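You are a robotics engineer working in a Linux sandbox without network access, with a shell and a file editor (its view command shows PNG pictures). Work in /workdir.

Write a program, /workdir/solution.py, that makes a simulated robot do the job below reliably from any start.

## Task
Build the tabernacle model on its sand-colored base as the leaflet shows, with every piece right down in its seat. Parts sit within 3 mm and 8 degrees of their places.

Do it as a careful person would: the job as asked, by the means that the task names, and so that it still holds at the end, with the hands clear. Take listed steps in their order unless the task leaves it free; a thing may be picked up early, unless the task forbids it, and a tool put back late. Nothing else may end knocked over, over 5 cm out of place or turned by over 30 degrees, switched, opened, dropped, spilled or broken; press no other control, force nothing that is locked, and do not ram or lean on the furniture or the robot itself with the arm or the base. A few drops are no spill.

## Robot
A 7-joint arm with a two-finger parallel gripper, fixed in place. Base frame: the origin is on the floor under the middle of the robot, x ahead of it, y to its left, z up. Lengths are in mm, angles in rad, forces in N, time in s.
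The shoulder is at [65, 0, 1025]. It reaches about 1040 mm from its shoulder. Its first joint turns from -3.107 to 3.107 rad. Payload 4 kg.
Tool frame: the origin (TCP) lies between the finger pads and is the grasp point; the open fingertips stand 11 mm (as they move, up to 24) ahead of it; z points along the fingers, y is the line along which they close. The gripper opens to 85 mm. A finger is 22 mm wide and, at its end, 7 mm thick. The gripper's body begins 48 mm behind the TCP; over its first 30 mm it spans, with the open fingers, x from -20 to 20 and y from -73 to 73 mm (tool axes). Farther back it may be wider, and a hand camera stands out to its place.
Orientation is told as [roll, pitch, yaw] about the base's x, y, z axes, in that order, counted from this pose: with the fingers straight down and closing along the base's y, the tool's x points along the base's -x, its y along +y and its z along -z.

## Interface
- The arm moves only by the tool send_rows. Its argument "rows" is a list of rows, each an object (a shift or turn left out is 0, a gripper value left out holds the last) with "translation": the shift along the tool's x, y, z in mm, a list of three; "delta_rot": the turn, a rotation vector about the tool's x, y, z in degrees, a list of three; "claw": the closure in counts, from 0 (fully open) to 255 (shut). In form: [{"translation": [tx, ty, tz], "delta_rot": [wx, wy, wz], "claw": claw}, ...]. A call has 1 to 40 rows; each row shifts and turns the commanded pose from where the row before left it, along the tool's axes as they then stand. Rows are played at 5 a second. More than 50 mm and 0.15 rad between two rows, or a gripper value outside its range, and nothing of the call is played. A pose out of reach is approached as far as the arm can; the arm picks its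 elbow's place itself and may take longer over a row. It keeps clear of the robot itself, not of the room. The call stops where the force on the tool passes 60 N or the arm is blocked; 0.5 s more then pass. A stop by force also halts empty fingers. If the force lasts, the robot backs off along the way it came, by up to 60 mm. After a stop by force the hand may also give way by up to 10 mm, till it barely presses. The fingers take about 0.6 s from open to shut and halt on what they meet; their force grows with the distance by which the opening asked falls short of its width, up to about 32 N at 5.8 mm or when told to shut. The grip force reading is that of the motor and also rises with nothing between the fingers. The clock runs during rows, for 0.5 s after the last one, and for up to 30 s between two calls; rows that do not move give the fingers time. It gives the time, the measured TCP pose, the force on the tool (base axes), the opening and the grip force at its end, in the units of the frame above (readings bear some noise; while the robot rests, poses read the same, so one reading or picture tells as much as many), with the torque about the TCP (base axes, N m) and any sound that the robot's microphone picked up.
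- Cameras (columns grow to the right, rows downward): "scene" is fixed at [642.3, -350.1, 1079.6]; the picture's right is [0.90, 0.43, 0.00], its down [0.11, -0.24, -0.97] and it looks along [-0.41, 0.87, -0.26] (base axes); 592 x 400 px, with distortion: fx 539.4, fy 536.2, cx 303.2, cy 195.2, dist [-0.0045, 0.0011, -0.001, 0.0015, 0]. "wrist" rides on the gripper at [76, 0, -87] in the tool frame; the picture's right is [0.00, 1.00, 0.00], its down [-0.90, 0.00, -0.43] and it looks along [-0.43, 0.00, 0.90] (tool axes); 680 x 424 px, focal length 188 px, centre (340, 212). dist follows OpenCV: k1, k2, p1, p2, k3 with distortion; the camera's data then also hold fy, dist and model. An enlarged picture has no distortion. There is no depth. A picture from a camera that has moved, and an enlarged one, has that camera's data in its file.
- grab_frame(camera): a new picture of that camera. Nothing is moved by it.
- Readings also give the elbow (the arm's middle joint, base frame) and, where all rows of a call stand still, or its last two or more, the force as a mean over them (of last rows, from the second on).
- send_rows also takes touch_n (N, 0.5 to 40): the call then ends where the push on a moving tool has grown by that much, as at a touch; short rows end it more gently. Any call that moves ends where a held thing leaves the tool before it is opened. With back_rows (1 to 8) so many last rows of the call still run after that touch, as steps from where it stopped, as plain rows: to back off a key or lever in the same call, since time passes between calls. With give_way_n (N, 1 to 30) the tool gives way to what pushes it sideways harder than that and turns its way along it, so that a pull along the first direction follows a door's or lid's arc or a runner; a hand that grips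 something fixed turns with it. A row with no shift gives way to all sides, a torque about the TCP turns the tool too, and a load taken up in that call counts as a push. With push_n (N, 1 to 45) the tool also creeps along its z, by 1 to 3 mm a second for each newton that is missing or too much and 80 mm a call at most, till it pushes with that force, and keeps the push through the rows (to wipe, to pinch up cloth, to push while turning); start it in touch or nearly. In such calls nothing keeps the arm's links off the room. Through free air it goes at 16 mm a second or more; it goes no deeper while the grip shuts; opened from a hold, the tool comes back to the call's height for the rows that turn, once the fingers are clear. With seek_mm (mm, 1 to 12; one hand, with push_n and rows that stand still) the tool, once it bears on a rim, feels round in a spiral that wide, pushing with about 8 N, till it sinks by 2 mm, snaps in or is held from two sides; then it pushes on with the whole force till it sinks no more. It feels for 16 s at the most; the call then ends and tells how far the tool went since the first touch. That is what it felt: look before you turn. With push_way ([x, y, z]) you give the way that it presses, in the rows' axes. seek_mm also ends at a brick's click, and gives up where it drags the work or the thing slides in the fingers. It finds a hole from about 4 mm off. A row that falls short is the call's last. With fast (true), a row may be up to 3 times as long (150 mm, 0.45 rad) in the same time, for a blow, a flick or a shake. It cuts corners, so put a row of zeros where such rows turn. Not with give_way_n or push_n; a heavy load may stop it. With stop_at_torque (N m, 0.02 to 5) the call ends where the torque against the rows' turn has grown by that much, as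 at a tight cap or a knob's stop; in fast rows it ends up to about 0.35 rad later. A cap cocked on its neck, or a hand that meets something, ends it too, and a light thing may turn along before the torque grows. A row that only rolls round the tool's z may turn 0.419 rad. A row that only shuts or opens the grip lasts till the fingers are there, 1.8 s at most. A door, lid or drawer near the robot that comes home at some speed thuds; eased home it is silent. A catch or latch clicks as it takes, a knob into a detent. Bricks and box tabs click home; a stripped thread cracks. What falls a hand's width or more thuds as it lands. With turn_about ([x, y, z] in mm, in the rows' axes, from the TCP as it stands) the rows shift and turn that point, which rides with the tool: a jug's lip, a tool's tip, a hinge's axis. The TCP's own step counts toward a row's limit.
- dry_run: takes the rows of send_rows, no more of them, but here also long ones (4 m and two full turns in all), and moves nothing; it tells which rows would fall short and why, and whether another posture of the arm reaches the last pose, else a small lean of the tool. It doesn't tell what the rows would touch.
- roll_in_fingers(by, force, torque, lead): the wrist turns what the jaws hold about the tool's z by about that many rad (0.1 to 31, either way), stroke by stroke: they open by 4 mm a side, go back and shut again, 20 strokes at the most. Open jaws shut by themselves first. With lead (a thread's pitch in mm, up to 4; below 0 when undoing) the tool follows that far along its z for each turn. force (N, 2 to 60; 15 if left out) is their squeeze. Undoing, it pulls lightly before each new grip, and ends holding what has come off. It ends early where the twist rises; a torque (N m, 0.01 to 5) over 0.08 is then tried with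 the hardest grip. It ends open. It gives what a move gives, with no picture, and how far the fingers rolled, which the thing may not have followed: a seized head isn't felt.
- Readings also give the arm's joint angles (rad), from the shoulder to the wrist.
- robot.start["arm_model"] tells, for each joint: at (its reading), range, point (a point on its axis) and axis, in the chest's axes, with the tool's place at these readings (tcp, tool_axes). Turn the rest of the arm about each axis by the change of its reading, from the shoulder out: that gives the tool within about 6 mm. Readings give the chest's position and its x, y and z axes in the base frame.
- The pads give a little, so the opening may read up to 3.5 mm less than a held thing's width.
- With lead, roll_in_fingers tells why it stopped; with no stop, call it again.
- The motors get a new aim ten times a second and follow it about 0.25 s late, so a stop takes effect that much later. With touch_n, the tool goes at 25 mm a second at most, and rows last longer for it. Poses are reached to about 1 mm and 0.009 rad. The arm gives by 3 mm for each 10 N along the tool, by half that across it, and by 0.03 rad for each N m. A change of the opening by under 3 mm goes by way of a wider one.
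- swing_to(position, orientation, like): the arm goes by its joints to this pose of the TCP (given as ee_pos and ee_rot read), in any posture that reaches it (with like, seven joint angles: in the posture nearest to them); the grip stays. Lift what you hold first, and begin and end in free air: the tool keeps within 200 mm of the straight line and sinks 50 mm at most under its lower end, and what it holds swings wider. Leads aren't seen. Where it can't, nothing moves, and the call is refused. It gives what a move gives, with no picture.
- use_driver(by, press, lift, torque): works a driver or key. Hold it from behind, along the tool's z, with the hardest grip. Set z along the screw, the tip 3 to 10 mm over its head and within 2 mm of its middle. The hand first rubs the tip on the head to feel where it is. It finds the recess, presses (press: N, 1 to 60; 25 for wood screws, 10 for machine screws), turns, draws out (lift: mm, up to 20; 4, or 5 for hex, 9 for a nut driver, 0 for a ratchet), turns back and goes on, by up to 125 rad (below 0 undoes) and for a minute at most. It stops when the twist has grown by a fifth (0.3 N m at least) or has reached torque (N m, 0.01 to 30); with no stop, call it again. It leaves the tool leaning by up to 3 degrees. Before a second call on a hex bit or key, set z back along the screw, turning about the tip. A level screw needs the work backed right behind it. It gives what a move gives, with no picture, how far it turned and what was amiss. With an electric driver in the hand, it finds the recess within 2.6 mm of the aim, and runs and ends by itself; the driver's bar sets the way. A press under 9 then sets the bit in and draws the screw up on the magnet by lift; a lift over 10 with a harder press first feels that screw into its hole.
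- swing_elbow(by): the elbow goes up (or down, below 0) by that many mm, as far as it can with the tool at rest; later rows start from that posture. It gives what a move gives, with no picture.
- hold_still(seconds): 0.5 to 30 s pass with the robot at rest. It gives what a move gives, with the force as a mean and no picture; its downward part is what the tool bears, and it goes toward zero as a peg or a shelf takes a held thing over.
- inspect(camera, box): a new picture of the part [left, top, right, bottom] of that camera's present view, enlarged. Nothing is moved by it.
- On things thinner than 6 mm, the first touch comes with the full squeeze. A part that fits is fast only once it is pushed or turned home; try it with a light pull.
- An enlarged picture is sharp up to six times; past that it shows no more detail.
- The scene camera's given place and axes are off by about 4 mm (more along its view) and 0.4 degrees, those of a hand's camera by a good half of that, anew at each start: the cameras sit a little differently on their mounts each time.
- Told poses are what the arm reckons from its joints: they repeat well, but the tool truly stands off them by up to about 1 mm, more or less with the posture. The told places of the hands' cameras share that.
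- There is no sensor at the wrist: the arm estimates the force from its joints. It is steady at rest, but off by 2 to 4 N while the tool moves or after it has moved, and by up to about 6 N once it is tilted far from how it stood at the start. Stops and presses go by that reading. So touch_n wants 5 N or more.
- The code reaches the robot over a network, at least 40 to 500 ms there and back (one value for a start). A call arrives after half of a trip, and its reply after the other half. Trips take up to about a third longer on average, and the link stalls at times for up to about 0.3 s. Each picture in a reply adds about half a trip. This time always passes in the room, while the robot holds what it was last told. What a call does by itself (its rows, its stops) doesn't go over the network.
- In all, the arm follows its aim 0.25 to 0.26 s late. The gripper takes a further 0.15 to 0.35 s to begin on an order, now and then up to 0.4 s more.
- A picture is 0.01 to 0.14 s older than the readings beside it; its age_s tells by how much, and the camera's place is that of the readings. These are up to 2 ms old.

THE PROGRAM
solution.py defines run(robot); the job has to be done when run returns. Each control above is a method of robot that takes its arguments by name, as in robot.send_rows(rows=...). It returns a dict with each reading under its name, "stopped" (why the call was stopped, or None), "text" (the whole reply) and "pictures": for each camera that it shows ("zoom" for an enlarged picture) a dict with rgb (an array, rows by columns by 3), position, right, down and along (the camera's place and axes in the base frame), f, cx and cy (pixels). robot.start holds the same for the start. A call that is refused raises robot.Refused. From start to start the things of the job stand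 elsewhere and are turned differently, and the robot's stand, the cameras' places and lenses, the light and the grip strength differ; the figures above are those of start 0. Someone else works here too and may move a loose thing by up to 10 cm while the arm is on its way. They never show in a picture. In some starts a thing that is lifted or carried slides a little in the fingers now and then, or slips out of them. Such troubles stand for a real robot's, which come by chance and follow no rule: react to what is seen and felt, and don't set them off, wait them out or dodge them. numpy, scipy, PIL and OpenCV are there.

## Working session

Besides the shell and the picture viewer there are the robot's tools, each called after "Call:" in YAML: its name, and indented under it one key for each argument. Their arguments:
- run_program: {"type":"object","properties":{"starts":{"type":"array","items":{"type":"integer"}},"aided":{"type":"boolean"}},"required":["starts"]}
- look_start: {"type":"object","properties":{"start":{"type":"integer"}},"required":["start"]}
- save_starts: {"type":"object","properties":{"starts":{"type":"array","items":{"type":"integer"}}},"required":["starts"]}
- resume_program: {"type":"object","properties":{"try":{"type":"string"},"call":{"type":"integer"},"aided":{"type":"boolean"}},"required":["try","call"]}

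Start 0 reads:
time: 0.0
ee_pos: [-62.8, 448.3, 982.3]
ee_rot: [0.0, 0.0, 0.0]
force: [0.0, 0.0, 0.0]
ft_torque: [0.0, 0.0, 0.0]
gripper_width: 85.1
grasp_force: 0.0
joint angles: [1.651, 0.442, -0.278, 1.52, 0.126, 1.197, 1.194]
elbow: [51.0, 178.1, 1406.1]
chest position: [0.0, -0.1, 1025.0]
chest axes: [[1.0, 0.0, 0.0], [0.0, 1.0, 0.0], [0.0, 0.0, 1.0]]
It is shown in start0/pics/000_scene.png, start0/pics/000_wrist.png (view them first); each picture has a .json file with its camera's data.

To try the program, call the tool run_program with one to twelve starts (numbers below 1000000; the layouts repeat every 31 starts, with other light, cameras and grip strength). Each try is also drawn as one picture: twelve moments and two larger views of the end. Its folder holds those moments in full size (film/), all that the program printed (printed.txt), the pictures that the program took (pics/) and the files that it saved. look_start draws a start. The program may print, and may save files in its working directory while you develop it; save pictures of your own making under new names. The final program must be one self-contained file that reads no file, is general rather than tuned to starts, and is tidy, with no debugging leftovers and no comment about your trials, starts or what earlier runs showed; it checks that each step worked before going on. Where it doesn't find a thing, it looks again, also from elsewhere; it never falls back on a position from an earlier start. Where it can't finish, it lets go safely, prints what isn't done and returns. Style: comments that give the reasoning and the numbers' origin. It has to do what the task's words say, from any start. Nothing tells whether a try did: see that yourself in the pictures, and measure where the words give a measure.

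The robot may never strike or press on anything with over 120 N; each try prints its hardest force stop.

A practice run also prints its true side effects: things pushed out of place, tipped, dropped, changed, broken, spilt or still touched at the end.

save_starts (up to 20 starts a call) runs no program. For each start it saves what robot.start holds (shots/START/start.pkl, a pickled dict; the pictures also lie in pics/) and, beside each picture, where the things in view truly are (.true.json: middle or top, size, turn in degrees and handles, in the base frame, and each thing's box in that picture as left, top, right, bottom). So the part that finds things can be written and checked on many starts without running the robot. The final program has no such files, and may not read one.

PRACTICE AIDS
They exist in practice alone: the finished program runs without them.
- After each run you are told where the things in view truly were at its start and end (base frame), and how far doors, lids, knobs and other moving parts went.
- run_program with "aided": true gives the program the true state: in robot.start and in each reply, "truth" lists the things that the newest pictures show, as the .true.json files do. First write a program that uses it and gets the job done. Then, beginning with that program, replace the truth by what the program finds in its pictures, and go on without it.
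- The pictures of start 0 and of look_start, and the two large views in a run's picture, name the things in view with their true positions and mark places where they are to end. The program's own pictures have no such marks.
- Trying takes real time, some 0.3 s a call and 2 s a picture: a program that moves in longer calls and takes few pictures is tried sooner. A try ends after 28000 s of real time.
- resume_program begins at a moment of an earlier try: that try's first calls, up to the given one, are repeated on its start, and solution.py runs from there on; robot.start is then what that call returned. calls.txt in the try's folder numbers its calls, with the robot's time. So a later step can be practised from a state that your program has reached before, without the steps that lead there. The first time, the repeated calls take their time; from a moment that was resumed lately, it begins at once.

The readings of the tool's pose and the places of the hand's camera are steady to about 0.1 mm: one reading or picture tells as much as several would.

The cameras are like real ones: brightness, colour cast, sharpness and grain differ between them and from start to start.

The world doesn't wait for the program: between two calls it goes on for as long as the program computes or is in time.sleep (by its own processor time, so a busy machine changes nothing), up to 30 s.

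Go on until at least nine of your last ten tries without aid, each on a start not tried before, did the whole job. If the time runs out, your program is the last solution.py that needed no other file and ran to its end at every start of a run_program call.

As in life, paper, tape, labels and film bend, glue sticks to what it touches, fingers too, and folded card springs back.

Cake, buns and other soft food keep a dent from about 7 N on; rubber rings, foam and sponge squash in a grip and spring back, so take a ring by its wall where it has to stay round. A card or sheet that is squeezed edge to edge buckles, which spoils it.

```bash
cd /workdir; ls -laR . | head -50; cat start0/pics/*.json; nproc; free -g; python3 -c "import cv2, scipy, numpy; print(cv2.__version__, scipy.__version__, numpy.__version__)"
```

```text
.:
total 16
drwxr-xr-x  4 agent agent 4096 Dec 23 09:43 .
drwxr-xr-x 22 root  root  4096 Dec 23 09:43 ..
drwxr-xr-x  2 agent agent 4096 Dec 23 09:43 pics
drwxr-xr-x  3 agent agent 4096 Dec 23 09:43 start0

./pics:
total 8
drwxr-xr-x 2 agent agent 4096 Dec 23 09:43 .
drwxr-xr-x 4 agent agent 4096 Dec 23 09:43 ..

./start0:
total 12
drwxr-xr-x 3 agent agent 4096 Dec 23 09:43 .
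drwxr-xr-x 4 agent agent 4096 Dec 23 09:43 ..
drwxr-xr-x 2 agent agent 4096 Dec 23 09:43 pics

./start0/pics:
total 764
drwxr-xr-x 2 agent agent   4096 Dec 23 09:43 .
drwxr-xr-x 3 agent agent   4096 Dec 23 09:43 ..
-rw-r--r-- 1 agent agent    273 Jan  1  1970 000_scene.json
-rw-r--r-- 1 agent agent 344276 Jan  1  1970 000_scene.png
-rw-r--r-- 1 agent agent    188 Jan  1  1970 000_wrist.json
-rw-r--r-- 1 agent agent 415935 Jan  1  1970 000_wrist.png
{"position": [642.3, -350.1, 1079.6], "right": [0.9031, 0.4294, 0.0], "down": [0.1118, -0.2352, -0.9655], "along": [-0.4146, 0.872, -0.2604], "f": 539.4, "cx": 303.2, "cy": 195.2, "fy": 536.2, "dist": [-0.0045, 0.0011, -0.001, 0.0015, 0], "model": "radial", "age_s": 0.079}{"position": [-138.8, 448.4, 1069.1], "right": [0.0014, 1.0, 0.0006], "down": [0.9028, -0.0015, 0.43], "along": [0.43, -0.0, -0.9028], "f": 187.8, "cx": 340.0, "cy": 212.0, "age_s": 0.023}2
               total        used        free      shared  buff/cache   available
Mem:               3           0           3           0           0           3
Swap:              0           0           0
4.12.0 1.16.1 2.3.5
```

View /workdir/start0/pics/000_scene.png

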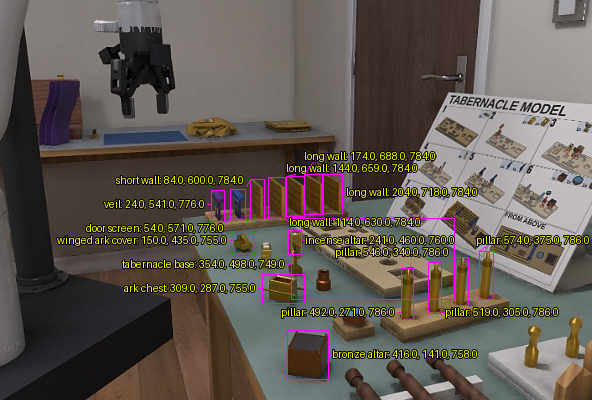

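View /workdir/start0/pics/000_wrist.png

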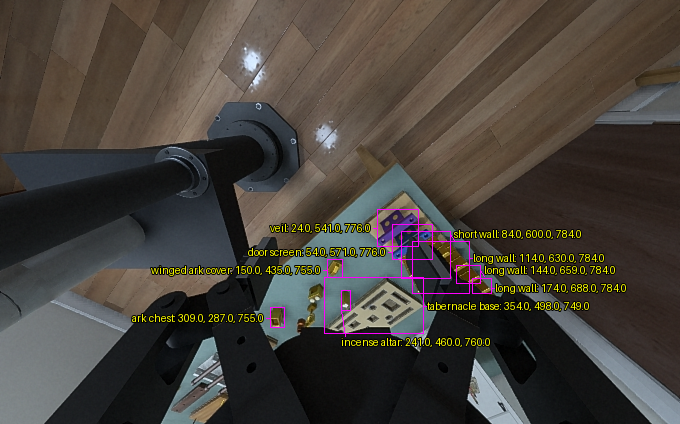

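Call:
save_starts:
  starts: [0,1,2,3,4,5,6,7,8,9,10,11,12,13,14,15,16,17,18,19]

```text
shots/0: start.pkl, pics/000_scene.true.json, pics/000_wrist.true.json
shots/1: start.pkl, pics/000_scene.true.json, pics/000_wrist.true.json
shots/2: start.pkl, pics/000_scene.true.json, pics/000_wrist.true.json
shots/3: start.pkl, pics/000_scene.true.json, pics/000_wrist.true.json
shots/4: start.pkl, pics/000_scene.true.json, pics/000_wrist.true.json
shots/5: start.pkl, pics/000_scene.true.json, pics/000_wrist.true.json
shots/6: start.pkl, pics/000_scene.true.json, pics/000_wrist.true.json
shots/7: start.pkl, pics/000_scene.true.json, pics/000_wrist.true.json
shots/8: start.pkl, pics/000_scene.true.json, pics/000_wrist.true.json
shots/9: start.pkl, pics/000_scene.true.json, pics/000_wrist.true.json
shots/10: start.pkl, pics/000_scene.true.json, pics/000_wrist.true.json
shots/11: start.pkl, pics/000_scene.true.json, pics/000_wrist.true.json
shots/12: start.pkl, pics/000_scene.true.json, pics/000_wrist.true.json
shots/13: start.pkl, pics/000_scene.true.json, pics/000_wrist.true.json
shots/14: start.pkl, pics/000_scene.true.json, pics/000_wrist.true.json
shots/15: start.pkl, pics/000_scene.true.json, pics/000_wrist.true.json
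shots/16: start.pkl, pics/000_scene.true.json, pics/000_wrist.true.json
shots/17: start.pkl, pics/000_scene.true.json, pics/000_wrist.true.json
shots/18: start.pkl, pics/000_scene.true.json, pics/000_wrist.true.json
shots/19: start.pkl, pics/000_scene.true.json, pics/000_wrist.true.json
```

Call:
look_start:
  start: 1

```text
time: 0.0
ee_pos: [156.5, 432.0, 993.0]
ee_rot: [0.0, 0.0, 0.0]
force: [0.0, 0.0, 0.0]
ft_torque: [0.0, 0.0, 0.0]
gripper_width: 85.1
grasp_force: 0.1
joint angles: [1.333, 0.367, -0.021, 1.58, 0.007, 1.196, 1.787]
elbow: [101.0, 145.1, 1417.9]
chest position: [-0.0, 0.0, 1024.9]
chest axes: [[1.0, 0.0, 0.0], [0.0, 1.0, 0.0], [0.0, 0.0, 1.0]]
pictures: runs/002_start1/pics/000_scene.png, runs/002_start1/pics/000_wrist.png
```

```bash
cd /workdir; ls shots/0 shots/0/pics; cat shots/0/pics/000_scene.true.json; echo; cat shots/0/pics/000_wrist.true.json; python3 -c "
import pickle
s=pickle.load(open('shots/0/start.pkl','rb'))
for k,v in s.items():
    if k!='pictures': print(k, v)
for k,v in s['pictures'].items():
    print(k,{a:(b if a!='rgb' else b.shape) for a,b in v.items()})
"
```

```text
shots/0:
pics
start.pkl

shots/0/pics:
000_scene.json
000_scene.png
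000_scene.true.json
000_wrist.json
000_wrist.png
000_wrist.true.json
{"time_s": 0.0, "things": [{"name": "tabernacle base", "centre": [354.0, 498.0, 749.0], "size": [330.0, 125.0, 18.0], "yaw": -39.0, "tilt": 0, "foot_top_z": [740.0, 758.0], "box": [291, 218, 454, 299]}, {"name": "long wall", "centre": [114.0, 630.0, 784.0], "size": [100.0, 7.0, 76.0], "yaw": -46.0, "tilt": 0, "foot_top_z": [746.0, 822.0], "box": [268, 177, 285, 219]}, {"name": "long wall", "centre": [144.0, 659.0, 784.0], "size": [100.0, 7.0, 76.0], "yaw": -46.0, "tilt": 0, "foot_top_z": [746.0, 822.0], "box": [286, 176, 304, 216]}, {"name": "long wall", "centre": [174.0, 688.0, 784.0], "size": [100.0, 7.0, 76.0], "yaw": -46.0, "tilt": 0, "foot_top_z": [746.0, 822.0], "box": [304, 174, 323, 214]}, {"name": "long wall", "centre": [204.0, 718.0, 784.0], "size": [100.0, 7.0, 76.0], "yaw": -46.0, "tilt": 0, "foot_top_z": [746.0, 822.0], "box": [322, 174, 342, 213]}, {"name": "short wall", "centre": [84.0, 600.0, 784.0], "size": [78.0, 7.0, 76.0], "yaw": -46.0, "tilt": 0, "foot_top_z": [746.0, 822.0], "box": [250, 179, 264, 219]}, {"name": "pillar", "centre": [492.0, 271.0, 786.0], "size": [12.0, 12.0, 80.0], "yaw": -38.0, "tilt": 0, "foot_top_z": [746.0, 826.0], "box": [401, 268, 413, 319]}, {"name": "pillar", "centre": [519.0, 305.0, 786.0], "size": [12.0, 12.0, 80.0], "yaw": -38.0, "tilt": 0, "foot_top_z": [746.0, 826.0], "box": [428, 262, 441, 313]}, {"name": "veil", "centre": [24.0, 541.0, 776.0], "size": [74.0, 13.0, 60.0], "yaw": -46.0, "tilt": 0, "foot_top_z": [746.0, 806.0], "box": [211, 190, 224, 221]}, {"name": "pillar", "centre": [546.0, 340.0, 786.0], "size": [12.0, 12.0, 80.0], "yaw": -38.0, "tilt": 0, "foot_top_z": [746.0, 826.0], "box": [455, 257, 468, 305]}, {"name": "pillar", "centre": [574.0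, 375.0, 786.0], "size": [12.0, 12.0, 80.0], "yaw": -38.0, "tilt": 0, "foot_top_z": [746.0, 826.0], "box": [479, 251, 493, 299]}, {"name": "door screen", "centre": [54.0, 571.0, 776.0], "size": [74.0, 13.0, 60.0], "yaw": -46.0, "tilt": 0, "foot_top_z": [746.0, 806.0], "box": [230, 189, 245, 219]}, {"name": "ark chest", "centre": [309.0, 287.0, 755.0], "size": [28.0, 54.0, 31.0], "yaw": 89.0, "tilt": 0, "foot_top_z": [740.0, 771.0], "box": [262, 274, 304, 303]}, {"name": "winged ark cover", "centre": [150.0, 435.0, 755.0], "size": [22.0, 34.0, 30.0], "yaw": -119.0, "tilt": 0, "foot_top_z": [740.0, 770.0], "box": [233, 233, 253, 253]}, {"name": "incense altar", "centre": [241.0, 460.0, 760.0], "size": [16.0, 16.0, 40.0], "yaw": -118.0, "tilt": 0, "foot_top_z": [740.0, 780.0], "box": [288, 230, 301, 254]}, {"name": "bronze altar", "centre": [416.0, 141.0, 758.0], "size": [38.0, 38.0, 36.0], "yaw": 102.0, "tilt": 0, "foot_top_z": [740.0, 776.0], "box": [287, 330, 328, 379]}]}
{"time_s": 0.0, "things": [{"name": "tabernacle base", "centre": [354.0, 498.0, 749.0], "size": [330.0, 125.0, 18.0], "yaw": -39.0, "tilt": 0, "foot_top_z": [740.0, 758.0], "box": [324, 277, 423, 333]}, {"name": "long wall", "centre": [114.0, 630.0, 784.0], "size": [100.0, 7.0, 76.0], "yaw": -46.0, "tilt": 0, "foot_top_z": [746.0, 822.0], "box": [412, 241, 469, 293]}, {"name": "long wall", "centre": [144.0, 659.0, 784.0], "size": [100.0, 7.0, 76.0], "yaw": -46.0, "tilt": 0, "foot_top_z": [746.0, 822.0], "box": [456, 265, 480, 283]}, {"name": "long wall", "centre": [174.0, 688.0, 784.0], "size": [100.0, 7.0, 76.0], "yaw": -46.0, "tilt": 0, "foot_top_z": [746.0, 822.0], "box": [472, 278, 491, 293]}, {"name": "long wall", "centre": [204.0, 718.0, 784.0], "size": [100.0, 7.0, 76.0], "yaw": -46.0, "tilt": 0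, "foot_top_z": [746.0, 822.0]}, {"name": "short wall", "centre": [84.0, 600.0, 784.0], "size": [78.0, 7.0, 76.0], "yaw": -46.0, "tilt": 0, "foot_top_z": [746.0, 822.0], "box": [401, 231, 450, 278]}, {"name": "pillar", "centre": [492.0, 271.0, 786.0], "size": [12.0, 12.0, 80.0], "yaw": -38.0, "tilt": 0, "foot_top_z": [746.0, 826.0]}, {"name": "pillar", "centre": [519.0, 305.0, 786.0], "size": [12.0, 12.0, 80.0], "yaw": -38.0, "tilt": 0, "foot_top_z": [746.0, 826.0]}, {"name": "veil", "centre": [24.0, 541.0, 776.0], "size": [74.0, 13.0, 60.0], "yaw": -46.0, "tilt": 0, "foot_top_z": [746.0, 806.0], "box": [377, 209, 418, 246]}, {"name": "pillar", "centre": [546.0, 340.0, 786.0], "size": [12.0, 12.0, 80.0], "yaw": -38.0, "tilt": 0, "foot_top_z": [746.0, 826.0]}, {"name": "pillar", "centre": [574.0, 375.0, 786.0], "size": [12.0, 12.0, 80.0], "yaw": -38.0, "tilt": 0, "foot_top_z": [746.0, 826.0]}, {"name": "door screen", "centre": [54.0, 571.0, 776.0], "size": [74.0, 13.0, 60.0], "yaw": -46.0, "tilt": 0, "foot_top_z": [746.0, 806.0], "box": [392, 224, 432, 259]}, {"name": "ark chest", "centre": [309.0, 287.0, 755.0], "size": [28.0, 54.0, 31.0], "yaw": 89.0, "tilt": 0, "foot_top_z": [740.0, 771.0], "box": [270, 307, 284, 327]}, {"name": "winged ark cover", "centre": [150.0, 435.0, 755.0], "size": [22.0, 34.0, 30.0], "yaw": -119.0, "tilt": 0, "foot_top_z": [740.0, 770.0], "box": [327, 259, 342, 277]}, {"name": "incense altar", "centre": [241.0, 460.0, 760.0], "size": [16.0, 16.0, 40.0], "yaw": -118.0, "tilt": 0, "foot_top_z": [740.0, 780.0], "box": [341, 290, 350, 310]}, {"name": "bronze altar", "centre": [416.0, 141.0, 758.0], "size": [38.0, 38.0, 36.0], "yaw": 102.0, "tilt": 0, "foot_top_z": [740.0, 776.0]}]}stopped None
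text time: 0.0
ee_pos: [-62.8, 448.3, 982.3]
ee_rot: [0.0, 0.0, 0.0]
force: [0.0, 0.0, 0.0]
ft_torque: [0.0, 0.0, 0.0]
gripper_width: 85.1
grasp_force: 0.0
joint angles: [1.651, 0.442, -0.278, 1.52, 0.126, 1.197, 1.194]
elbow: [51.0, 178.1, 1406.1]
chest position: [0.0, -0.1, 1025.0]
chest axes: [[1.0, 0.0, 0.0], [0.0, 1.0, 0.0], [0.0, 0.0, 1.0]]
time 0.0
ee_pos [-62.8, 448.3, 982.3]
ee_rot [0.0, 0.0, 0.0]
force [0.0, 0.0, 0.0]
ft_torque [0.0, 0.0, 0.0]
gripper_width 85.1
grasp_force 0.0
joint angles [1.651, 0.442, -0.278, 1.52, 0.126, 1.197, 1.194]
elbow [51.0, 178.1, 1406.1]
chest position [0.0, -0.1, 1025.0]
chest axes [[1.0, 0.0, 0.0], [0.0, 1.0, 0.0], [0.0, 0.0, 1.0]]
arm_model {'at': [1.65021, 0.44209, -0.27698, 1.52036, 0.12566, 1.1966, 1.19398], 'range': [[-3.05433, 3.05433], [-2.19911, 2.19911], [-3.05433, 3.05433], [0.03491, 2.53073], [-3.05433, 3.05433], [-2.04204, 2.04204], [-3.05433, 3.05433]], 'point': [[60.0, 0.0, -128.4], [65.4, 0.4, 0.0], [64.6, 90.6, 190.2], [51.4, 178.3, 381.1], [-26.0, 356.6, 305.7], [-62.5, 448.2, 267.0], [-62.7, 448.2, 99.5]], 'axis': [[0.0, 0.0, 1.0], [-0.9968, -0.0794, 0.0], [0.034, -0.4264, -0.9039], [-0.9392, -0.3227, 0.117], [0.3429, -0.8654, 0.3654], [-0.9297, -0.3682, 0.0003], [0.0004, -0.0001, 1.0]], 'slides': [False, False, False, False, False, False, False], 'tcp': [-62.8, 448.2, -42.5], 'tool_axes': [[-1.0, -0.0003, 0.0004], [-0.0003, 1.0, 0.0001], [-0.0004, 0.0001, -1.0]]}
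scene {'position': array([ 642.3, -350.1, 1079.6]), 'right': array([0.9031, 0.4294, 0.    ]), 'down': array([ 0.1118, -0.2352, -0.9655]), 'along': array([-0.4146,  0.872 , -0.2604]), 'f': 539.4, 'cx': 303.2, 'cy': 195.2, 'fy': 536.2, 'dist': array([-0.0045,  0.0011, -0.001 ,  0.0015,  0.    ]), 'model': 'radial', 'age_s': 0.079, 'rgb': (400, 592, 3)}
wrist {'position': array([-138.8,  448.4, 1069.1]), 'right': array([1.4e-03, 1.0e+00, 6.0e-04]), 'down': array([ 0.9028, -0.0015,  0.43  ]), 'along': array([ 0.43  , -0.    , -0.9028]), 'f': 187.8, 'cx': 340.0, 'cy': 212.0, 'age_s': 0.023, 'rgb': (424, 680, 3)}
```

View /workdir/runs/002_start1/pics/000_scene.png

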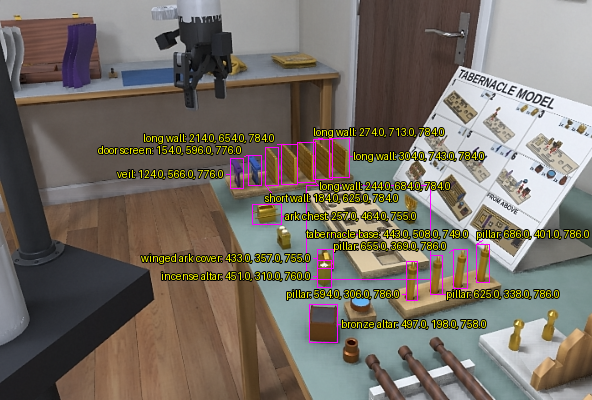

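View /workdir/runs/002_start1/pics/000_wrist.png

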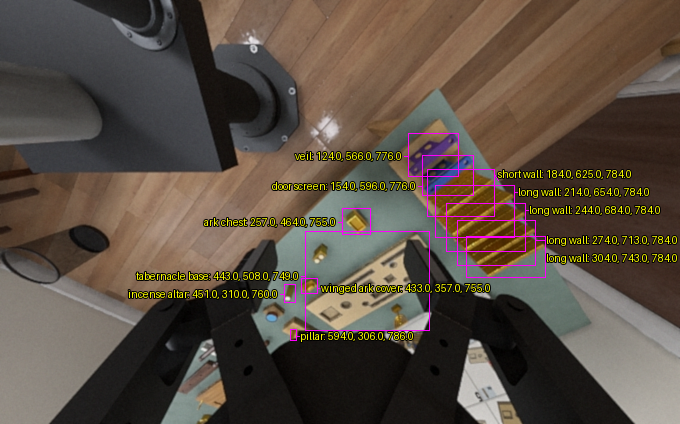

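```bash
cd /workdir; python3 -c "
import json,pickle
for i in range(20):
    s=pickle.load(open(f'shots/{i}/start.pkl','rb'))
    print(i,s['ee_pos'],s['ee_rot'],s['chest position'],s['pictures']['scene']['position'],s['pictures']['scene']['along'],s['pictures']['scene']['f'],s['pictures']['wrist']['f'], s['pictures']['wrist']['rgb'].shape)
    t=json.load(open(f'shots/{i}/pics/000_scene.true.json'))['things']
    print('   ',[(a['name'][:8],int(a['centre'][0]),int(a['centre'][1]),int(a['yaw'])) for a in t], t[0]['foot_top_z'])
"
python3 -c "
from PIL import Image
W=Image.new('RGB',(592*3,400*3))
for i in range(9):
    W.paste(Image.open(f'/workdir/shots/{i+2}/pics/000_scene.png'),(592*(i%3),400*(i//3)))
W.save('/tmp/m.png')
"
```

```text
0 [-62.8, 448.3, 982.3] [0.0, 0.0, 0.0] [0.0, -0.1, 1025.0] [ 642.3 -350.1 1079.6] [-0.4146  0.872  -0.2604] 539.4 187.8 (424, 680, 3)
    [('tabernac', 354, 498, -39), ('long wal', 114, 630, -46), ('long wal', 144, 659, -46), ('long wal', 174, 688, -46), ('long wal', 204, 718, -46), ('short wa', 84, 600, -46), ('pillar', 492, 271, -38), ('pillar', 519, 305, -38), ('veil', 24, 541, -46), ('pillar', 546, 340, -38), ('pillar', 574, 375, -38), ('door scr', 54, 571, -46), ('ark ches', 309, 287, 89), ('winged a', 150, 435, -119), ('incense ', 241, 460, -118), ('bronze a', 416, 141, 102)] [740.0, 758.0]
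1 [156.5, 432.0, 993.0] [0.0, 0.0, 0.0] [-0.0, 0.0, 1024.9] [ 713.  -320.1 1226.5] [-0.3825  0.8166 -0.4324] 501.7 187.8 (424, 680, 3)
    [('tabernac', 443, 508, -49), ('long wal', 214, 654, -46), ('long wal', 244, 684, -46), ('long wal', 274, 713, -46), ('long wal', 304, 743, -46), ('short wa', 184, 625, -46), ('pillar', 594, 306, -44), ('pillar', 625, 338, -44), ('veil', 124, 566, -46), ('pillar', 655, 369, -44), ('pillar', 686, 401, -44), ('door scr', 154, 596, -46), ('ark ches', 257, 464, -48), ('winged a', 433, 357, -146), ('incense ', 451, 310, -112), ('bronze a', 497, 198, 21)] [740.0, 758.0]
2 [327.2, 295.2, 1050.8] [0.0, 0.0, 0.0] [-0.0, -0.0, 1024.8] [-593.1  511.4 1250.9] [ 0.9066 -0.0481 -0.4193] 544.0 187.8 (424, 680, 3)
    [('tabernac', 285, 477, -46), ('long wal', 83, 678, -46), ('long wal', 114, 707, -46), ('long wal', 144, 736, -46), ('long wal', 174, 765, -46), ('short wa', 53, 649, -46), ('pillar', 412, 307, -54), ('pillar', 448, 333, -54), ('veil', -8, 591, -46), ('pillar', 484, 359, -54), ('pillar', 519, 385, -54), ('door scr', 22, 620, -46), ('ark ches', 137, 408, -118), ('winged a', 228, 264, 83), ('incense ', 90, 381, 156), ('bronze a', 356, 133, 129)] [740.0, 758.0]
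3 [-31.9, 440.0, 1025.9] [0.0, 0.0, 0.0] [0.1, -0.0, 1025.0] [ 736.2 -642.4 1354.8] [-0.3309  0.8525 -0.4047] 544.0 187.8 (424, 680, 3)
    [('tabernac', 452, 477, -43), ('long wal', 214, 622, -52), ('long wal', 247, 648, -52), ('long wal', 281, 673, -52), ('long wal', 314, 699, -52), ('short wa', 181, 597, -52), ('pillar', 588, 270, -47), ('pillar', 620, 300, -47), ('veil', 114, 546, -52), ('pillar', 652, 330, -47), ('pillar', 683, 360, -47), ('door scr', 147, 571, -52), ('ark ches', 186, 438, 104), ('winged a', 278, 368, -163), ('incense ', 493, 178, 48), ('bronze a', 382, 379, -132)] [740.0, 758.0]
4 [498.3, -218.9, 999.3] [-0.002, 0.0, 0.003] [-0.1, 0.0, 1024.7] [ 310.2 -743.2 1177.8] [ 0.1819  0.9052 -0.384 ] 543.0 187.8 (424, 680, 3)
    [('tabernac', 544, 23, -90), ('long wal', 493, 297, -90), ('long wal', 535, 297, -90), ('long wal', 577, 297, -90), ('long wal', 619, 297, -90), ('short wa', 451, 298, -90), ('pillar', 575, -208, -88), ('pillar', 619, -207, -88), ('veil', 367, 298, -90), ('pillar', 663, -205, -88), ('pillar', 707, -203, -88), ('door scr', 409, 298, -90), ('ark ches', 393, 80, 32), ('winged a', 648, -10, -168), ('incense ', 382, 138, -123), ('bronze a', 352, -203, 76)] [740.0, 758.0]
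5 [77.1, 452.6, 1043.5] [-0.002, -0.003, 0.0] [0.0, -0.1, 1024.7] [ 830.5 -370.1 1247.9] [-0.5163  0.7359 -0.438 ] 528.9 187.8 (424, 680, 3)
    [('tabernac', 445, 343, -48), ('long wal', 240, 548, -43), ('long wal', 269, 579, -43), ('long wal', 298, 609, -43), ('long wal', 326, 640, -43), ('short wa', 211, 518, -43), ('pillar', 569, 127, -55), ('pillar', 605, 152, -55), ('veil', 153, 456, -43), ('pillar', 641, 178, -55), ('pillar', 677, 203, -55), ('door scr', 182, 487, -43), ('ark ches', 190, 319, 2), ('winged a', 324, 281, 9), ('incense ', 307, 172, 152), ('bronze a', 431, 145, -156)] [740.0, 758.0]
6 [168.8, 427.4, 1037.0] [0.002, 0.002, 0.0] [-0.0, 0.0, 1024.9] [ 627.9 -241.4 1219.6] [-0.421   0.8043 -0.4194] 520.2 187.8 (424, 680, 3)
    [('tabernac', 377, 551, -48), ('long wal', 150, 712, -38), ('long wal', 176, 746, -38), ('long wal', 202, 779, -38), ('long wal', 227, 812, -38), ('short wa', 125, 679, -38), ('pillar', 490, 359, -53), ('pillar', 525, 385, -53), ('veil', 73, 612, -38), ('pillar', 560, 412, -53), ('pillar', 595, 439, -53), ('door scr', 99, 646, -38), ('ark ches', 230, 398, 38), ('winged a', 226, 518, 126), ('incense ', 157, 493, -60), ('bronze a', 355, 363, 129)] [740.0, 758.0]
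7 [74.9, 491.9, 984.6] [0.0, 0.0, 0.0] [0.2, 0.1, 1024.8] [ 582.1 -381.4 1160.1] [-0.2342  0.9109 -0.3398] 544.0 187.8 (424, 680, 3)
    [('tabernac', 542, 499, -42), ('long wal', 273, 635, -45), ('long wal', 302, 665, -45), ('long wal', 332, 695, -45), ('long wal', 361, 725, -45), ('short wa', 243, 605, -45), ('pillar', 632, 268, -41), ('pillar', 661, 302, -41), ('veil', 185, 545, -45), ('pillar', 689, 335, -41), ('pillar', 718, 368, -41), ('door scr', 214, 575, -45), ('ark ches', 345, 331, -162), ('winged a', 448, 412, 90), ('incense ', 328, 423, -175), ('bronze a', 393, 467, -177)] [740.0, 758.0]
8 [354.2, 249.0, 1079.8] [0.0, 0.0, 0.0] [-0.2, -0.0, 1025.0] [-457.7  862.6 1095.4] [ 0.7677 -0.5957 -0.2361] 467.2 187.8 (424, 680, 3)
    [('tabernac', 359, 412, -45), ('long wal', 100, 541, -47), ('long wal', 131, 569, -47), ('long wal', 161, 598, -47), ('long wal', 192, 627, -47), ('short wa', 69, 512, -47), ('pillar', 525, 176, -31), ('pillar', 548, 213, -31), ('veil', 8, 455, -47), ('pillar', 571, 251, -31), ('pillar', 593, 289, -31), ('door scr', 38, 484, -47), ('ark ches', 217, 352, -120), ('winged a', 170, 394, 47), ('incense ', 153, 326, -106), ('bronze a', 311, 201, 56)] [740.0, 758.0]
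9 [33.2, 458.3, 1053.0] [0.002, -0.002, 0.002] [-0.1, 0.1, 1024.7] [-376.3  877.3 1128.3] [ 0.7602 -0.5802 -0.2923] 533.3 187.8 (424, 680, 3)
    [('tabernac', 396, 497, -42), ('long wal', 164, 632, -44), ('long wal', 194, 663, -44), ('long wal', 223, 693, -44), ('long wal', 252, 723, -44), ('short wa', 135, 602, -44), ('pillar', 532, 260, -30), ('pillar', 554, 298, -30), ('veil', 77, 542, -44), ('pillar', 576, 336, -30), ('pillar', 598, 375, -30), ('door scr', 106, 572, -44), ('ark ches', 178, 505, 21), ('winged a', 218, 361, -49), ('incense ', 268, 253, -137), ('bronze a', 363, 295, -40)] [740.0, 758.0]
10 [154.5, 433.2, 1017.2] [0.0, 0.0, 0.0] [-0.1, 0.1, 1024.8] [ 989.  -196.5 1148.9] [-0.6567  0.671  -0.3444] 527.5 187.8 (424, 680, 3)
    [('tabernac', 487, 466, -46), ('long wal', 242, 587, -51), ('long wal', 275, 613, -51), ('long wal', 308, 640, -51), ('long wal', 340, 666, -51), ('short wa', 210, 560, -51), ('pillar', 636, 241, -46), ('pillar', 668, 272, -46), ('veil', 145, 507, -51), ('pillar', 699, 302, -46), ('pillar', 731, 333, -46), ('door scr', 177, 534, -51), ('ark ches', 250, 430, -51), ('winged a', 308, 345, -31), ('incense ', 566, 234, -127), ('bronze a', 551, 112, -31)] [740.0, 758.0]
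11 [325.9, 324.5, 1015.4] [0.0, 0.0, 0.0] [0.0, 0.1, 1024.9] [ 579.7 -335.4 1047.1] [-0.3396  0.9175 -0.2069] 544.0 187.8 (424, 680, 3)
    [('tabernac', 376, 562, -39), ('long wal', 160, 709, -51), ('long wal', 193, 735, -51), ('long wal', 225, 761, -51), ('long wal', 258, 788, -51), ('short wa', 127, 682, -51), ('pillar', 477, 354, -46), ('pillar', 509, 385, -46), ('veil', 62, 630, -51), ('pillar', 541, 415, -46), ('pillar', 572, 446, -46), ('door scr', 94, 656, -51), ('ark ches', 186, 574, -132), ('winged a', 265, 311, 8), ('incense ', 161, 449, 124), ('bronze a', 446, 227, 62)] [740.0, 758.0]
12 [258.6, 382.4, 1061.9] [0.0, 0.0, -0.002] [-0.1, -0.1, 1024.9] [ 874.1 -328.3 1084.6] [-0.6121  0.7472 -0.2589] 544.0 187.8 (424, 680, 3)
    [('tabernac', 398, 368, -45), ('long wal', 160, 508, -41), ('long wal', 188, 540, -41), ('long wal', 215, 572, -41), ('long wal', 242, 604, -41), ('short wa', 133, 476, -41), ('pillar', 564, 200, -34), ('pillar', 588, 237, -34), ('veil', 78, 413, -41), ('pillar', 613, 273, -34), ('pillar', 637, 310, -34), ('door scr', 106, 444, -41), ('ark ches', 379, 210, 31), ('winged a', 245, 341, -85), ('incense ', 230, 287, -32), ('bronze a', 538, 104, 33)] [740.0, 758.0]
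13 [199.5, 414.0, 1075.6] [0.0, 0.0, 0.0] [-0.0, 0.1, 1024.9] [ 829.9 -372.8 1241.5] [-0.4678  0.7956 -0.3848] 542.6 187.8 (424, 680, 3)
    [('tabernac', 449, 443, -38), ('long wal', 211, 584, -45), ('long wal', 241, 614, -45), ('long wal', 270, 644, -45), ('long wal', 300, 673, -45), ('short wa', 181, 555, -45), ('pillar', 573, 198, -45), ('pillar', 604, 229, -45), ('veil', 122, 495, -45), ('pillar', 635, 260, -45), ('pillar', 667, 290, -45), ('door scr', 152, 525, -45), ('ark ches', 177, 399, 116), ('winged a', 82, 443, -129), ('incense ', 410, 313, -118), ('bronze a', 454, 257, 48)] [740.0, 758.0]
14 [210.7, 408.4, 1089.5] [0.0, 0.0, -0.002] [0.1, 0.2, 1024.8] [ 561.9 -456.5 1114.2] [-0.2059  0.9384 -0.2774] 521.8 187.8 (424, 680, 3)
    [('tabernac', 437, 426, -52), ('long wal', 242, 608, -50), ('long wal', 274, 635, -50), ('long wal', 306, 662, -50), ('long wal', 338, 689, -50), ('short wa', 210, 581, -50), ('pillar', 627, 290, -61), ('pillar', 666, 311, -61), ('veil', 146, 526, -50), ('pillar', 704, 332, -61), ('pillar', 742, 354, -61), ('door scr', 178, 553, -50), ('ark ches', 286, 356, 57), ('winged a', 358, 227, -148), ('incense ', 111, 487, -174), ('bronze a', 483, 142, 109)] [740.0, 758.0]
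15 [338.4, 321.5, 1074.9] [0.0, 0.0, 0.0] [-0.1, -0.1, 1024.8] [ 735.2 -318.9 1255.7] [-0.413   0.7874 -0.4577] 510.3 187.8 (424, 680, 3)
    [('tabernac', 474, 486, -51), ('long wal', 198, 580, -45), ('long wal', 228, 610, -45), ('long wal', 257, 639, -45), ('long wal', 287, 669, -45), ('short wa', 168, 551, -45), ('pillar', 624, 313, -53), ('pillar', 659, 339, -53), ('veil', 108, 492, -45), ('pillar', 694, 366, -53), ('pillar', 729, 393, -53), ('door scr', 138, 521, -45), ('ark ches', 239, 388, 3), ('winged a', 372, 408, -133), ('incense ', 519, 144, 140), ('bronze a', 490, 287, -144)] [740.0, 758.0]
16 [54.2, 456.8, 1005.1] [0.0, 0.0, 0.0] [0.1, 0.0, 1024.8] [ 896.6 -344.3 1095.9] [-0.6529  0.7126 -0.2568] 457.5 187.8 (424, 680, 3)
    [('tabernac', 417, 344, -46), ('long wal', 201, 468, -47), ('long wal', 231, 497, -47), ('long wal', 262, 526, -47), ('long wal', 292, 555, -47), ('short wa', 170, 439, -47), ('pillar', 609, 136, -38), ('pillar', 636, 171, -38), ('veil', 109, 381, -47), ('pillar', 663, 206, -38), ('pillar', 690, 241, -38), ('door scr', 140, 410, -47), ('ark ches', 322, 130, -22), ('winged a', 448, 459, -124), ('incense ', 195, 296, 20), ('bronze a', 439, 144, 50)] [740.0, 758.0]
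17 [200.8, 413.5, 1039.9] [0.0, 0.0, 0.0] [0.0, -0.1, 1024.9] [ 456.1 -348.9 1275.3] [-0.1889  0.8901 -0.4147] 525.3 187.8 (424, 680, 3)
    [('tabernac', 370, 535, -46), ('long wal', 141, 707, -51), ('long wal', 174, 734, -51), ('long wal', 207, 760, -51), ('long wal', 239, 786, -51), ('short wa', 109, 681, -51), ('pillar', 491, 363, -45), ('pillar', 523, 394, -45), ('veil', 43, 628, -51), ('pillar', 554, 425, -45), ('pillar', 585, 456, -45), ('door scr', 76, 654, -51), ('ark ches', 123, 491, -154), ('winged a', 473, 623, 24), ('incense ', 202, 414, -169), ('bronze a', 648, 423, 116)] [740.0, 758.0]
18 [487.7, 238.1, 1064.5] [-0.001, 0.003, 0.0] [-0.1, 0.1, 1024.9] [ 698.8 -297.8 1063.4] [-0.4523  0.852  -0.2636] 501.5 187.8 (424, 680, 3)
    [('tabernac', 406, 556, -52), ('long wal', 179, 687, -44), ('long wal', 208, 717, -44), ('long wal', 238, 747, -44), ('long wal', 267, 778, -44), ('short wa', 150, 657, -44), ('pillar', 537, 317, -43), ('pillar', 567, 349, -43), ('veil', 92, 596, -44), ('pillar', 597, 382, -43), ('pillar', 627, 414, -43), ('door scr', 121, 626, -44), ('ark ches', 311, 307, 76), ('winged a', 325, 451, 69), ('incense ', 218, 587, -7), ('bronze a', 387, 257, 155)] [740.0, 758.0]
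19 [481.6, 259.2, 1056.5] [-0.002, 0.0, 0.0] [-0.1, 0.0, 1024.9] [ 358.  -390.4 1223.4] [-0.018   0.9255 -0.3782] 544.0 187.8 (424, 680, 3)
    [('tabernac', 416, 550, -48), ('long wal', 146, 654, -47), ('long wal', 176, 683, -47), ('long wal', 207, 712, -47), ('long wal', 237, 741, -47), ('short wa', 115, 625, -47), ('pillar', 570, 306, -47), ('pillar', 602, 336, -47), ('veil', 54, 568, -47), ('pillar', 634, 366, -47), ('pillar', 666, 396, -47), ('door scr', 85, 597, -47), ('ark ches', 249, 459, -41), ('winged a', 334, 323, -96), ('incense ', 535, 241, -153), ('bronze a', 391, 290, 23)] [740.0, 758.0]
```

View /tmp/m.png

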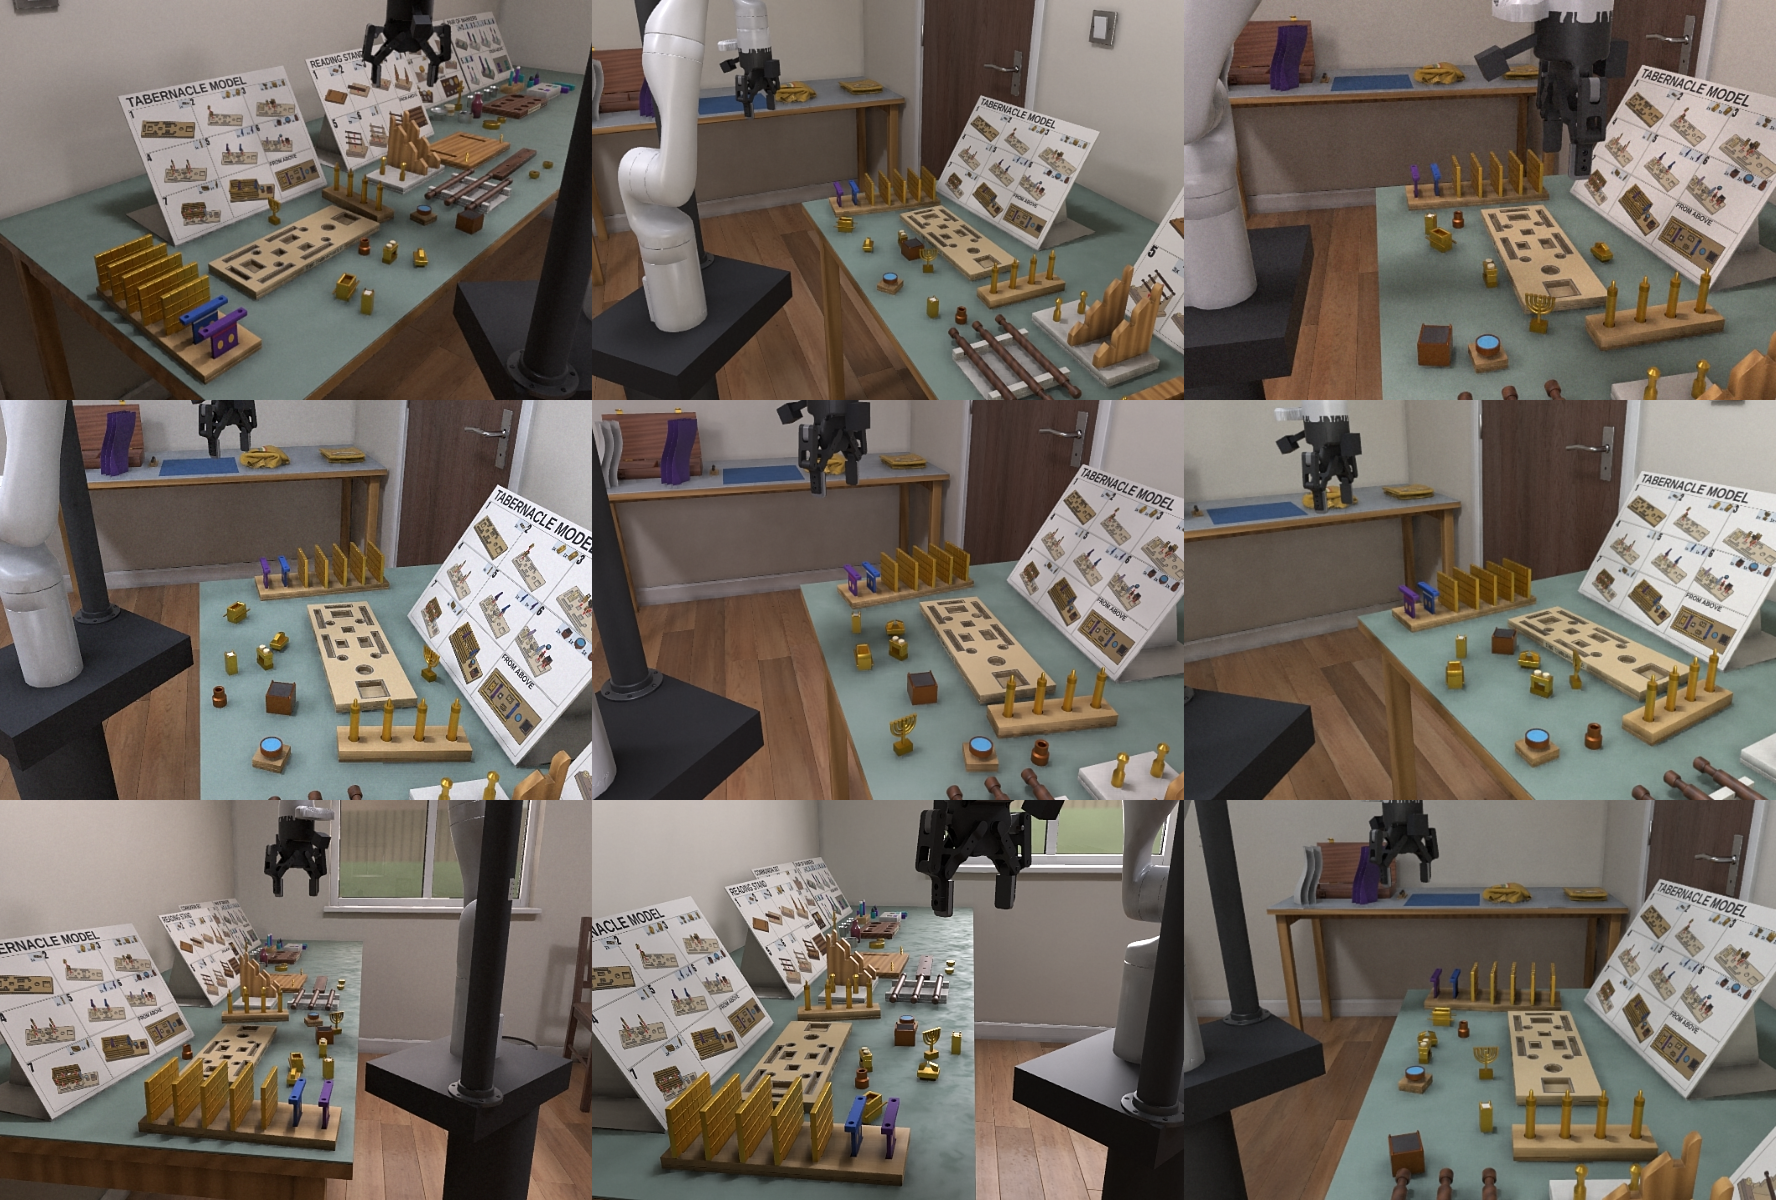

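```bash
cd /workdir; cat > solution.py <<'EOF'
import numpy as np, time
def run(robot):
    r = robot.inspect(camera="scene", box=[110, 55, 335, 250])
    print(r['text'])
    z = r['pictures']['zoom']; print({k:(v if k!='rgb' else v.shape) for k,v in z.items()})
    for b in ([115,95,205,160],[180,85,270,150],[225,75,315,140],[135,135,225,200],[200,125,290,190],[240,110,330,175],[155,180,245,245],[215,160,305,225],[250,145,340,210]):
        r = robot.inspect(camera="scene", box=b)
    print(r['text'])
    r = robot.inspect(camera="scene", box=[200,195,390,315])
    r = robot.inspect(camera="scene", box=[320,230,440,320])
    r = robot.inspect(camera="scene", box=[400,190,500,250])
    r = robot.inspect(camera="scene", box=[160,280,270,380])
    r = robot.inspect(camera="wrist", box=[240,140,440,280])
    print(r['text'])
    z = r['pictures']['zoom']; print({k:(v if k!='rgb' else v.shape) for k,v in z.items()})
    print(dir(robot))
EOF
```

```text
(no output)
```

Call:
run_program:
  starts: [2]
  aided: true

```text
start 2: the program ran to its end; ended at 8 s after 15 calls; force stops 0; side effects: none; picture: runs/003_start2/film.png
truly, at the start (base frame, mm): tabernacle base middle [285.0, 477.0, 749.0], turned -46.0 degrees; long wall middle [83.0, 678.0, 784.0], turned -46.0 degrees; long wall middle [114.0, 707.0, 784.0], turned -46.0 degrees; long wall middle [144.0, 736.0, 784.0], turned -46.0 degrees; long wall middle [174.0, 765.0, 784.0], turned -46.0 degrees; short wall middle [53.0, 649.0, 784.0], turned -46.0 degrees; pillar middle [412.0, 307.0, 786.0], turned -54.0 degrees; pillar middle [448.0, 333.0, 786.0], turned -54.0 degrees; veil middle [-8.0, 591.0, 776.0], turned -46.0 degrees; pillar middle [484.0, 359.0, 786.0], turned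 -54.0 degrees; pillar middle [519.0, 385.0, 786.0], turned -54.0 degrees; door screen middle [22.0, 620.0, 776.0], turned -46.0 degrees; ark chest middle [137.0, 408.0, 755.0], turned -118.0 degrees; winged ark cover middle [228.0, 264.0, 755.0], turned 83.0 degrees; incense altar middle [90.0, 381.0, 760.0], turned 156.0 degrees; bronze altar middle [356.0, 133.0, 758.0], turned 129.0 degrees
truly, at the end (base frame, mm): tabernacle base middle [285.0, 477.0, 749.0], turned -46.0 degrees; long wall middle [83.0, 678.0, 784.0], turned -46.0 degrees; long wall middle [114.0, 707.0, 784.0], turned -46.0 degrees; long wall middle [144.0, 736.0, 784.0], turned -46.0 degrees; long wall middle [174.0, 765.0, 784.0], turned -46.0 degrees; short wall middle [53.0, 649.0, 784.0], turned -46.0 degrees; pillar middle [412.0, 307.0, 786.0], turned -54.0 degrees; pillar middle [448.0, 333.0, 786.0], turned -54.0 degrees; veil middle [-8.0, 591.0, 776.0], turned -46.0 degrees; pillar middle [484.0, 359.0, 786.0], turned -54.0 degrees; pillar middle [519.0, 385.0, 786.0], turned -54.0 degrees; door screen middle [22.0, 620.0, 776.0], turned -46.0 degrees; ark chest middle [137.0, 408.0, 755.0], turned -118.0 degrees; winged ark cover middle [228.0, 264.0, 755.0], turned 83.0 degrees; incense altar middle [90.0, 381.0, 760.0], turned 156.0 degrees; bronze altar middle [356.0, 133.0, 758.0], turned 129.0 degrees
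2.03 times; it has an f, cx and cy of its own
{'position': array([-593.1,  511.4, 1250.9]), 'right': array([-0.053 , -0.9986,  0.    ]), 'down': array([-0.4187,  0.0222, -0.9079]), 'along': array([ 0.9066, -0.0481, -0.4193]), 'f': 1104.5, 'cx': 460.2, 'cy': 286.5, 'age_s': 0.084, 'rgb': (399, 592, 3)}
6.10 times; it has an f, cx and cy of its own
3.03 times; it has an f, cx and cy of its own
{'position': array([ 252.1,  295.3, 1137.4]), 'right': array([-1.8e-03,  1.0e+00,  2.0e-04]), 'down': array([0.9028, 0.0016, 0.4299]), 'along': array([ 0.4299,  0.001 , -0.9028]), 'f': 568.6, 'cx': 340.0, 'cy': 218.1, 'age_s': 0.093, 'rgb': (424, 680, 3)}
['Refused', '__class__', '__delattr__', '__dict__', '__dir__', '__doc__', '__eq__', '__firstlineno__', '__format__', '__ge__', '__getattr__', '__getattribute__', '__getstate__', '__gt__', '__hash__', '__init__', '__init_subclass__', '__le__', '__lt__', '__module__', '__ne__', '__new__', '__reduce__', '__reduce_ex__', '__repr__', '__setattr__', '__sizeof__', '__static_attributes__', '__str__', '__subclasshook__', '__weakref__', '_answer', '_n', 'start']
```

```bash
cd /workdir; ls -R runs/003_start2; cat runs/003_start2/calls.txt; python3 -c "
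from PIL import Image
import glob
f=sorted(glob.glob('/workdir/runs/003_start2/pics/*zoom.png'))
W=Image.new('RGB',(592*3,430*3))
for i in range(9):
    W.paste(Image.open(f[i+1]),(592*(i%3),430*(i//3)))
W.save('/tmp/m.png')
W=Image.new('RGB',(680*3,430*2))
for j,i in enumerate([0,10,11,12,13,14]):
    W.paste(Image.open(f[i]),(680*(j%3),430*(j//3)))
W.save('/tmp/m2.png')
"
```

```text
runs/003_start2:
calls.txt
film
film.png
pics
printed.txt
solution.py

runs/003_start2/film:
00_0s.png
01_0s.png
02_0s.png
03_5s.png
04_5s.png
05_5s.png
06_5s.png
07_5s.png
08_5s.png
09_8s.png
10_8s.png
11_8s.png

runs/003_start2/pics:
000_scene.json
000_scene.png
000_wrist.json
000_wrist.png
001_zoom.json
001_zoom.png
002_zoom.json
002_zoom.png
003_zoom.json
003_zoom.png
004_zoom.json
004_zoom.png
005_zoom.json
005_zoom.png
006_zoom.json
006_zoom.png
007_zoom.json
007_zoom.png
008_zoom.json
008_zoom.png
009_zoom.json
009_zoom.png
010_zoom.json
010_zoom.png
011_zoom.json
011_zoom.png
013_zoom.json
013_zoom.png
014_zoom.json
014_zoom.png
015_zoom.json
015_zoom.png
016_zoom.json
016_zoom.png
1 0.2 s inspect
2 0.7 s inspect
3 1.2 s inspect
4 1.7 s inspect
5 2.3 s inspect
6 2.8 s inspect
7 3.3 s inspect
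8 3.8 s inspect
9 4.2 s inspect
10 4.8 s inspect
11 5.2 s inspect
12 5.8 s inspect
13 6.3 s inspect
14 6.9 s inspect
15 7.5 s inspect
```

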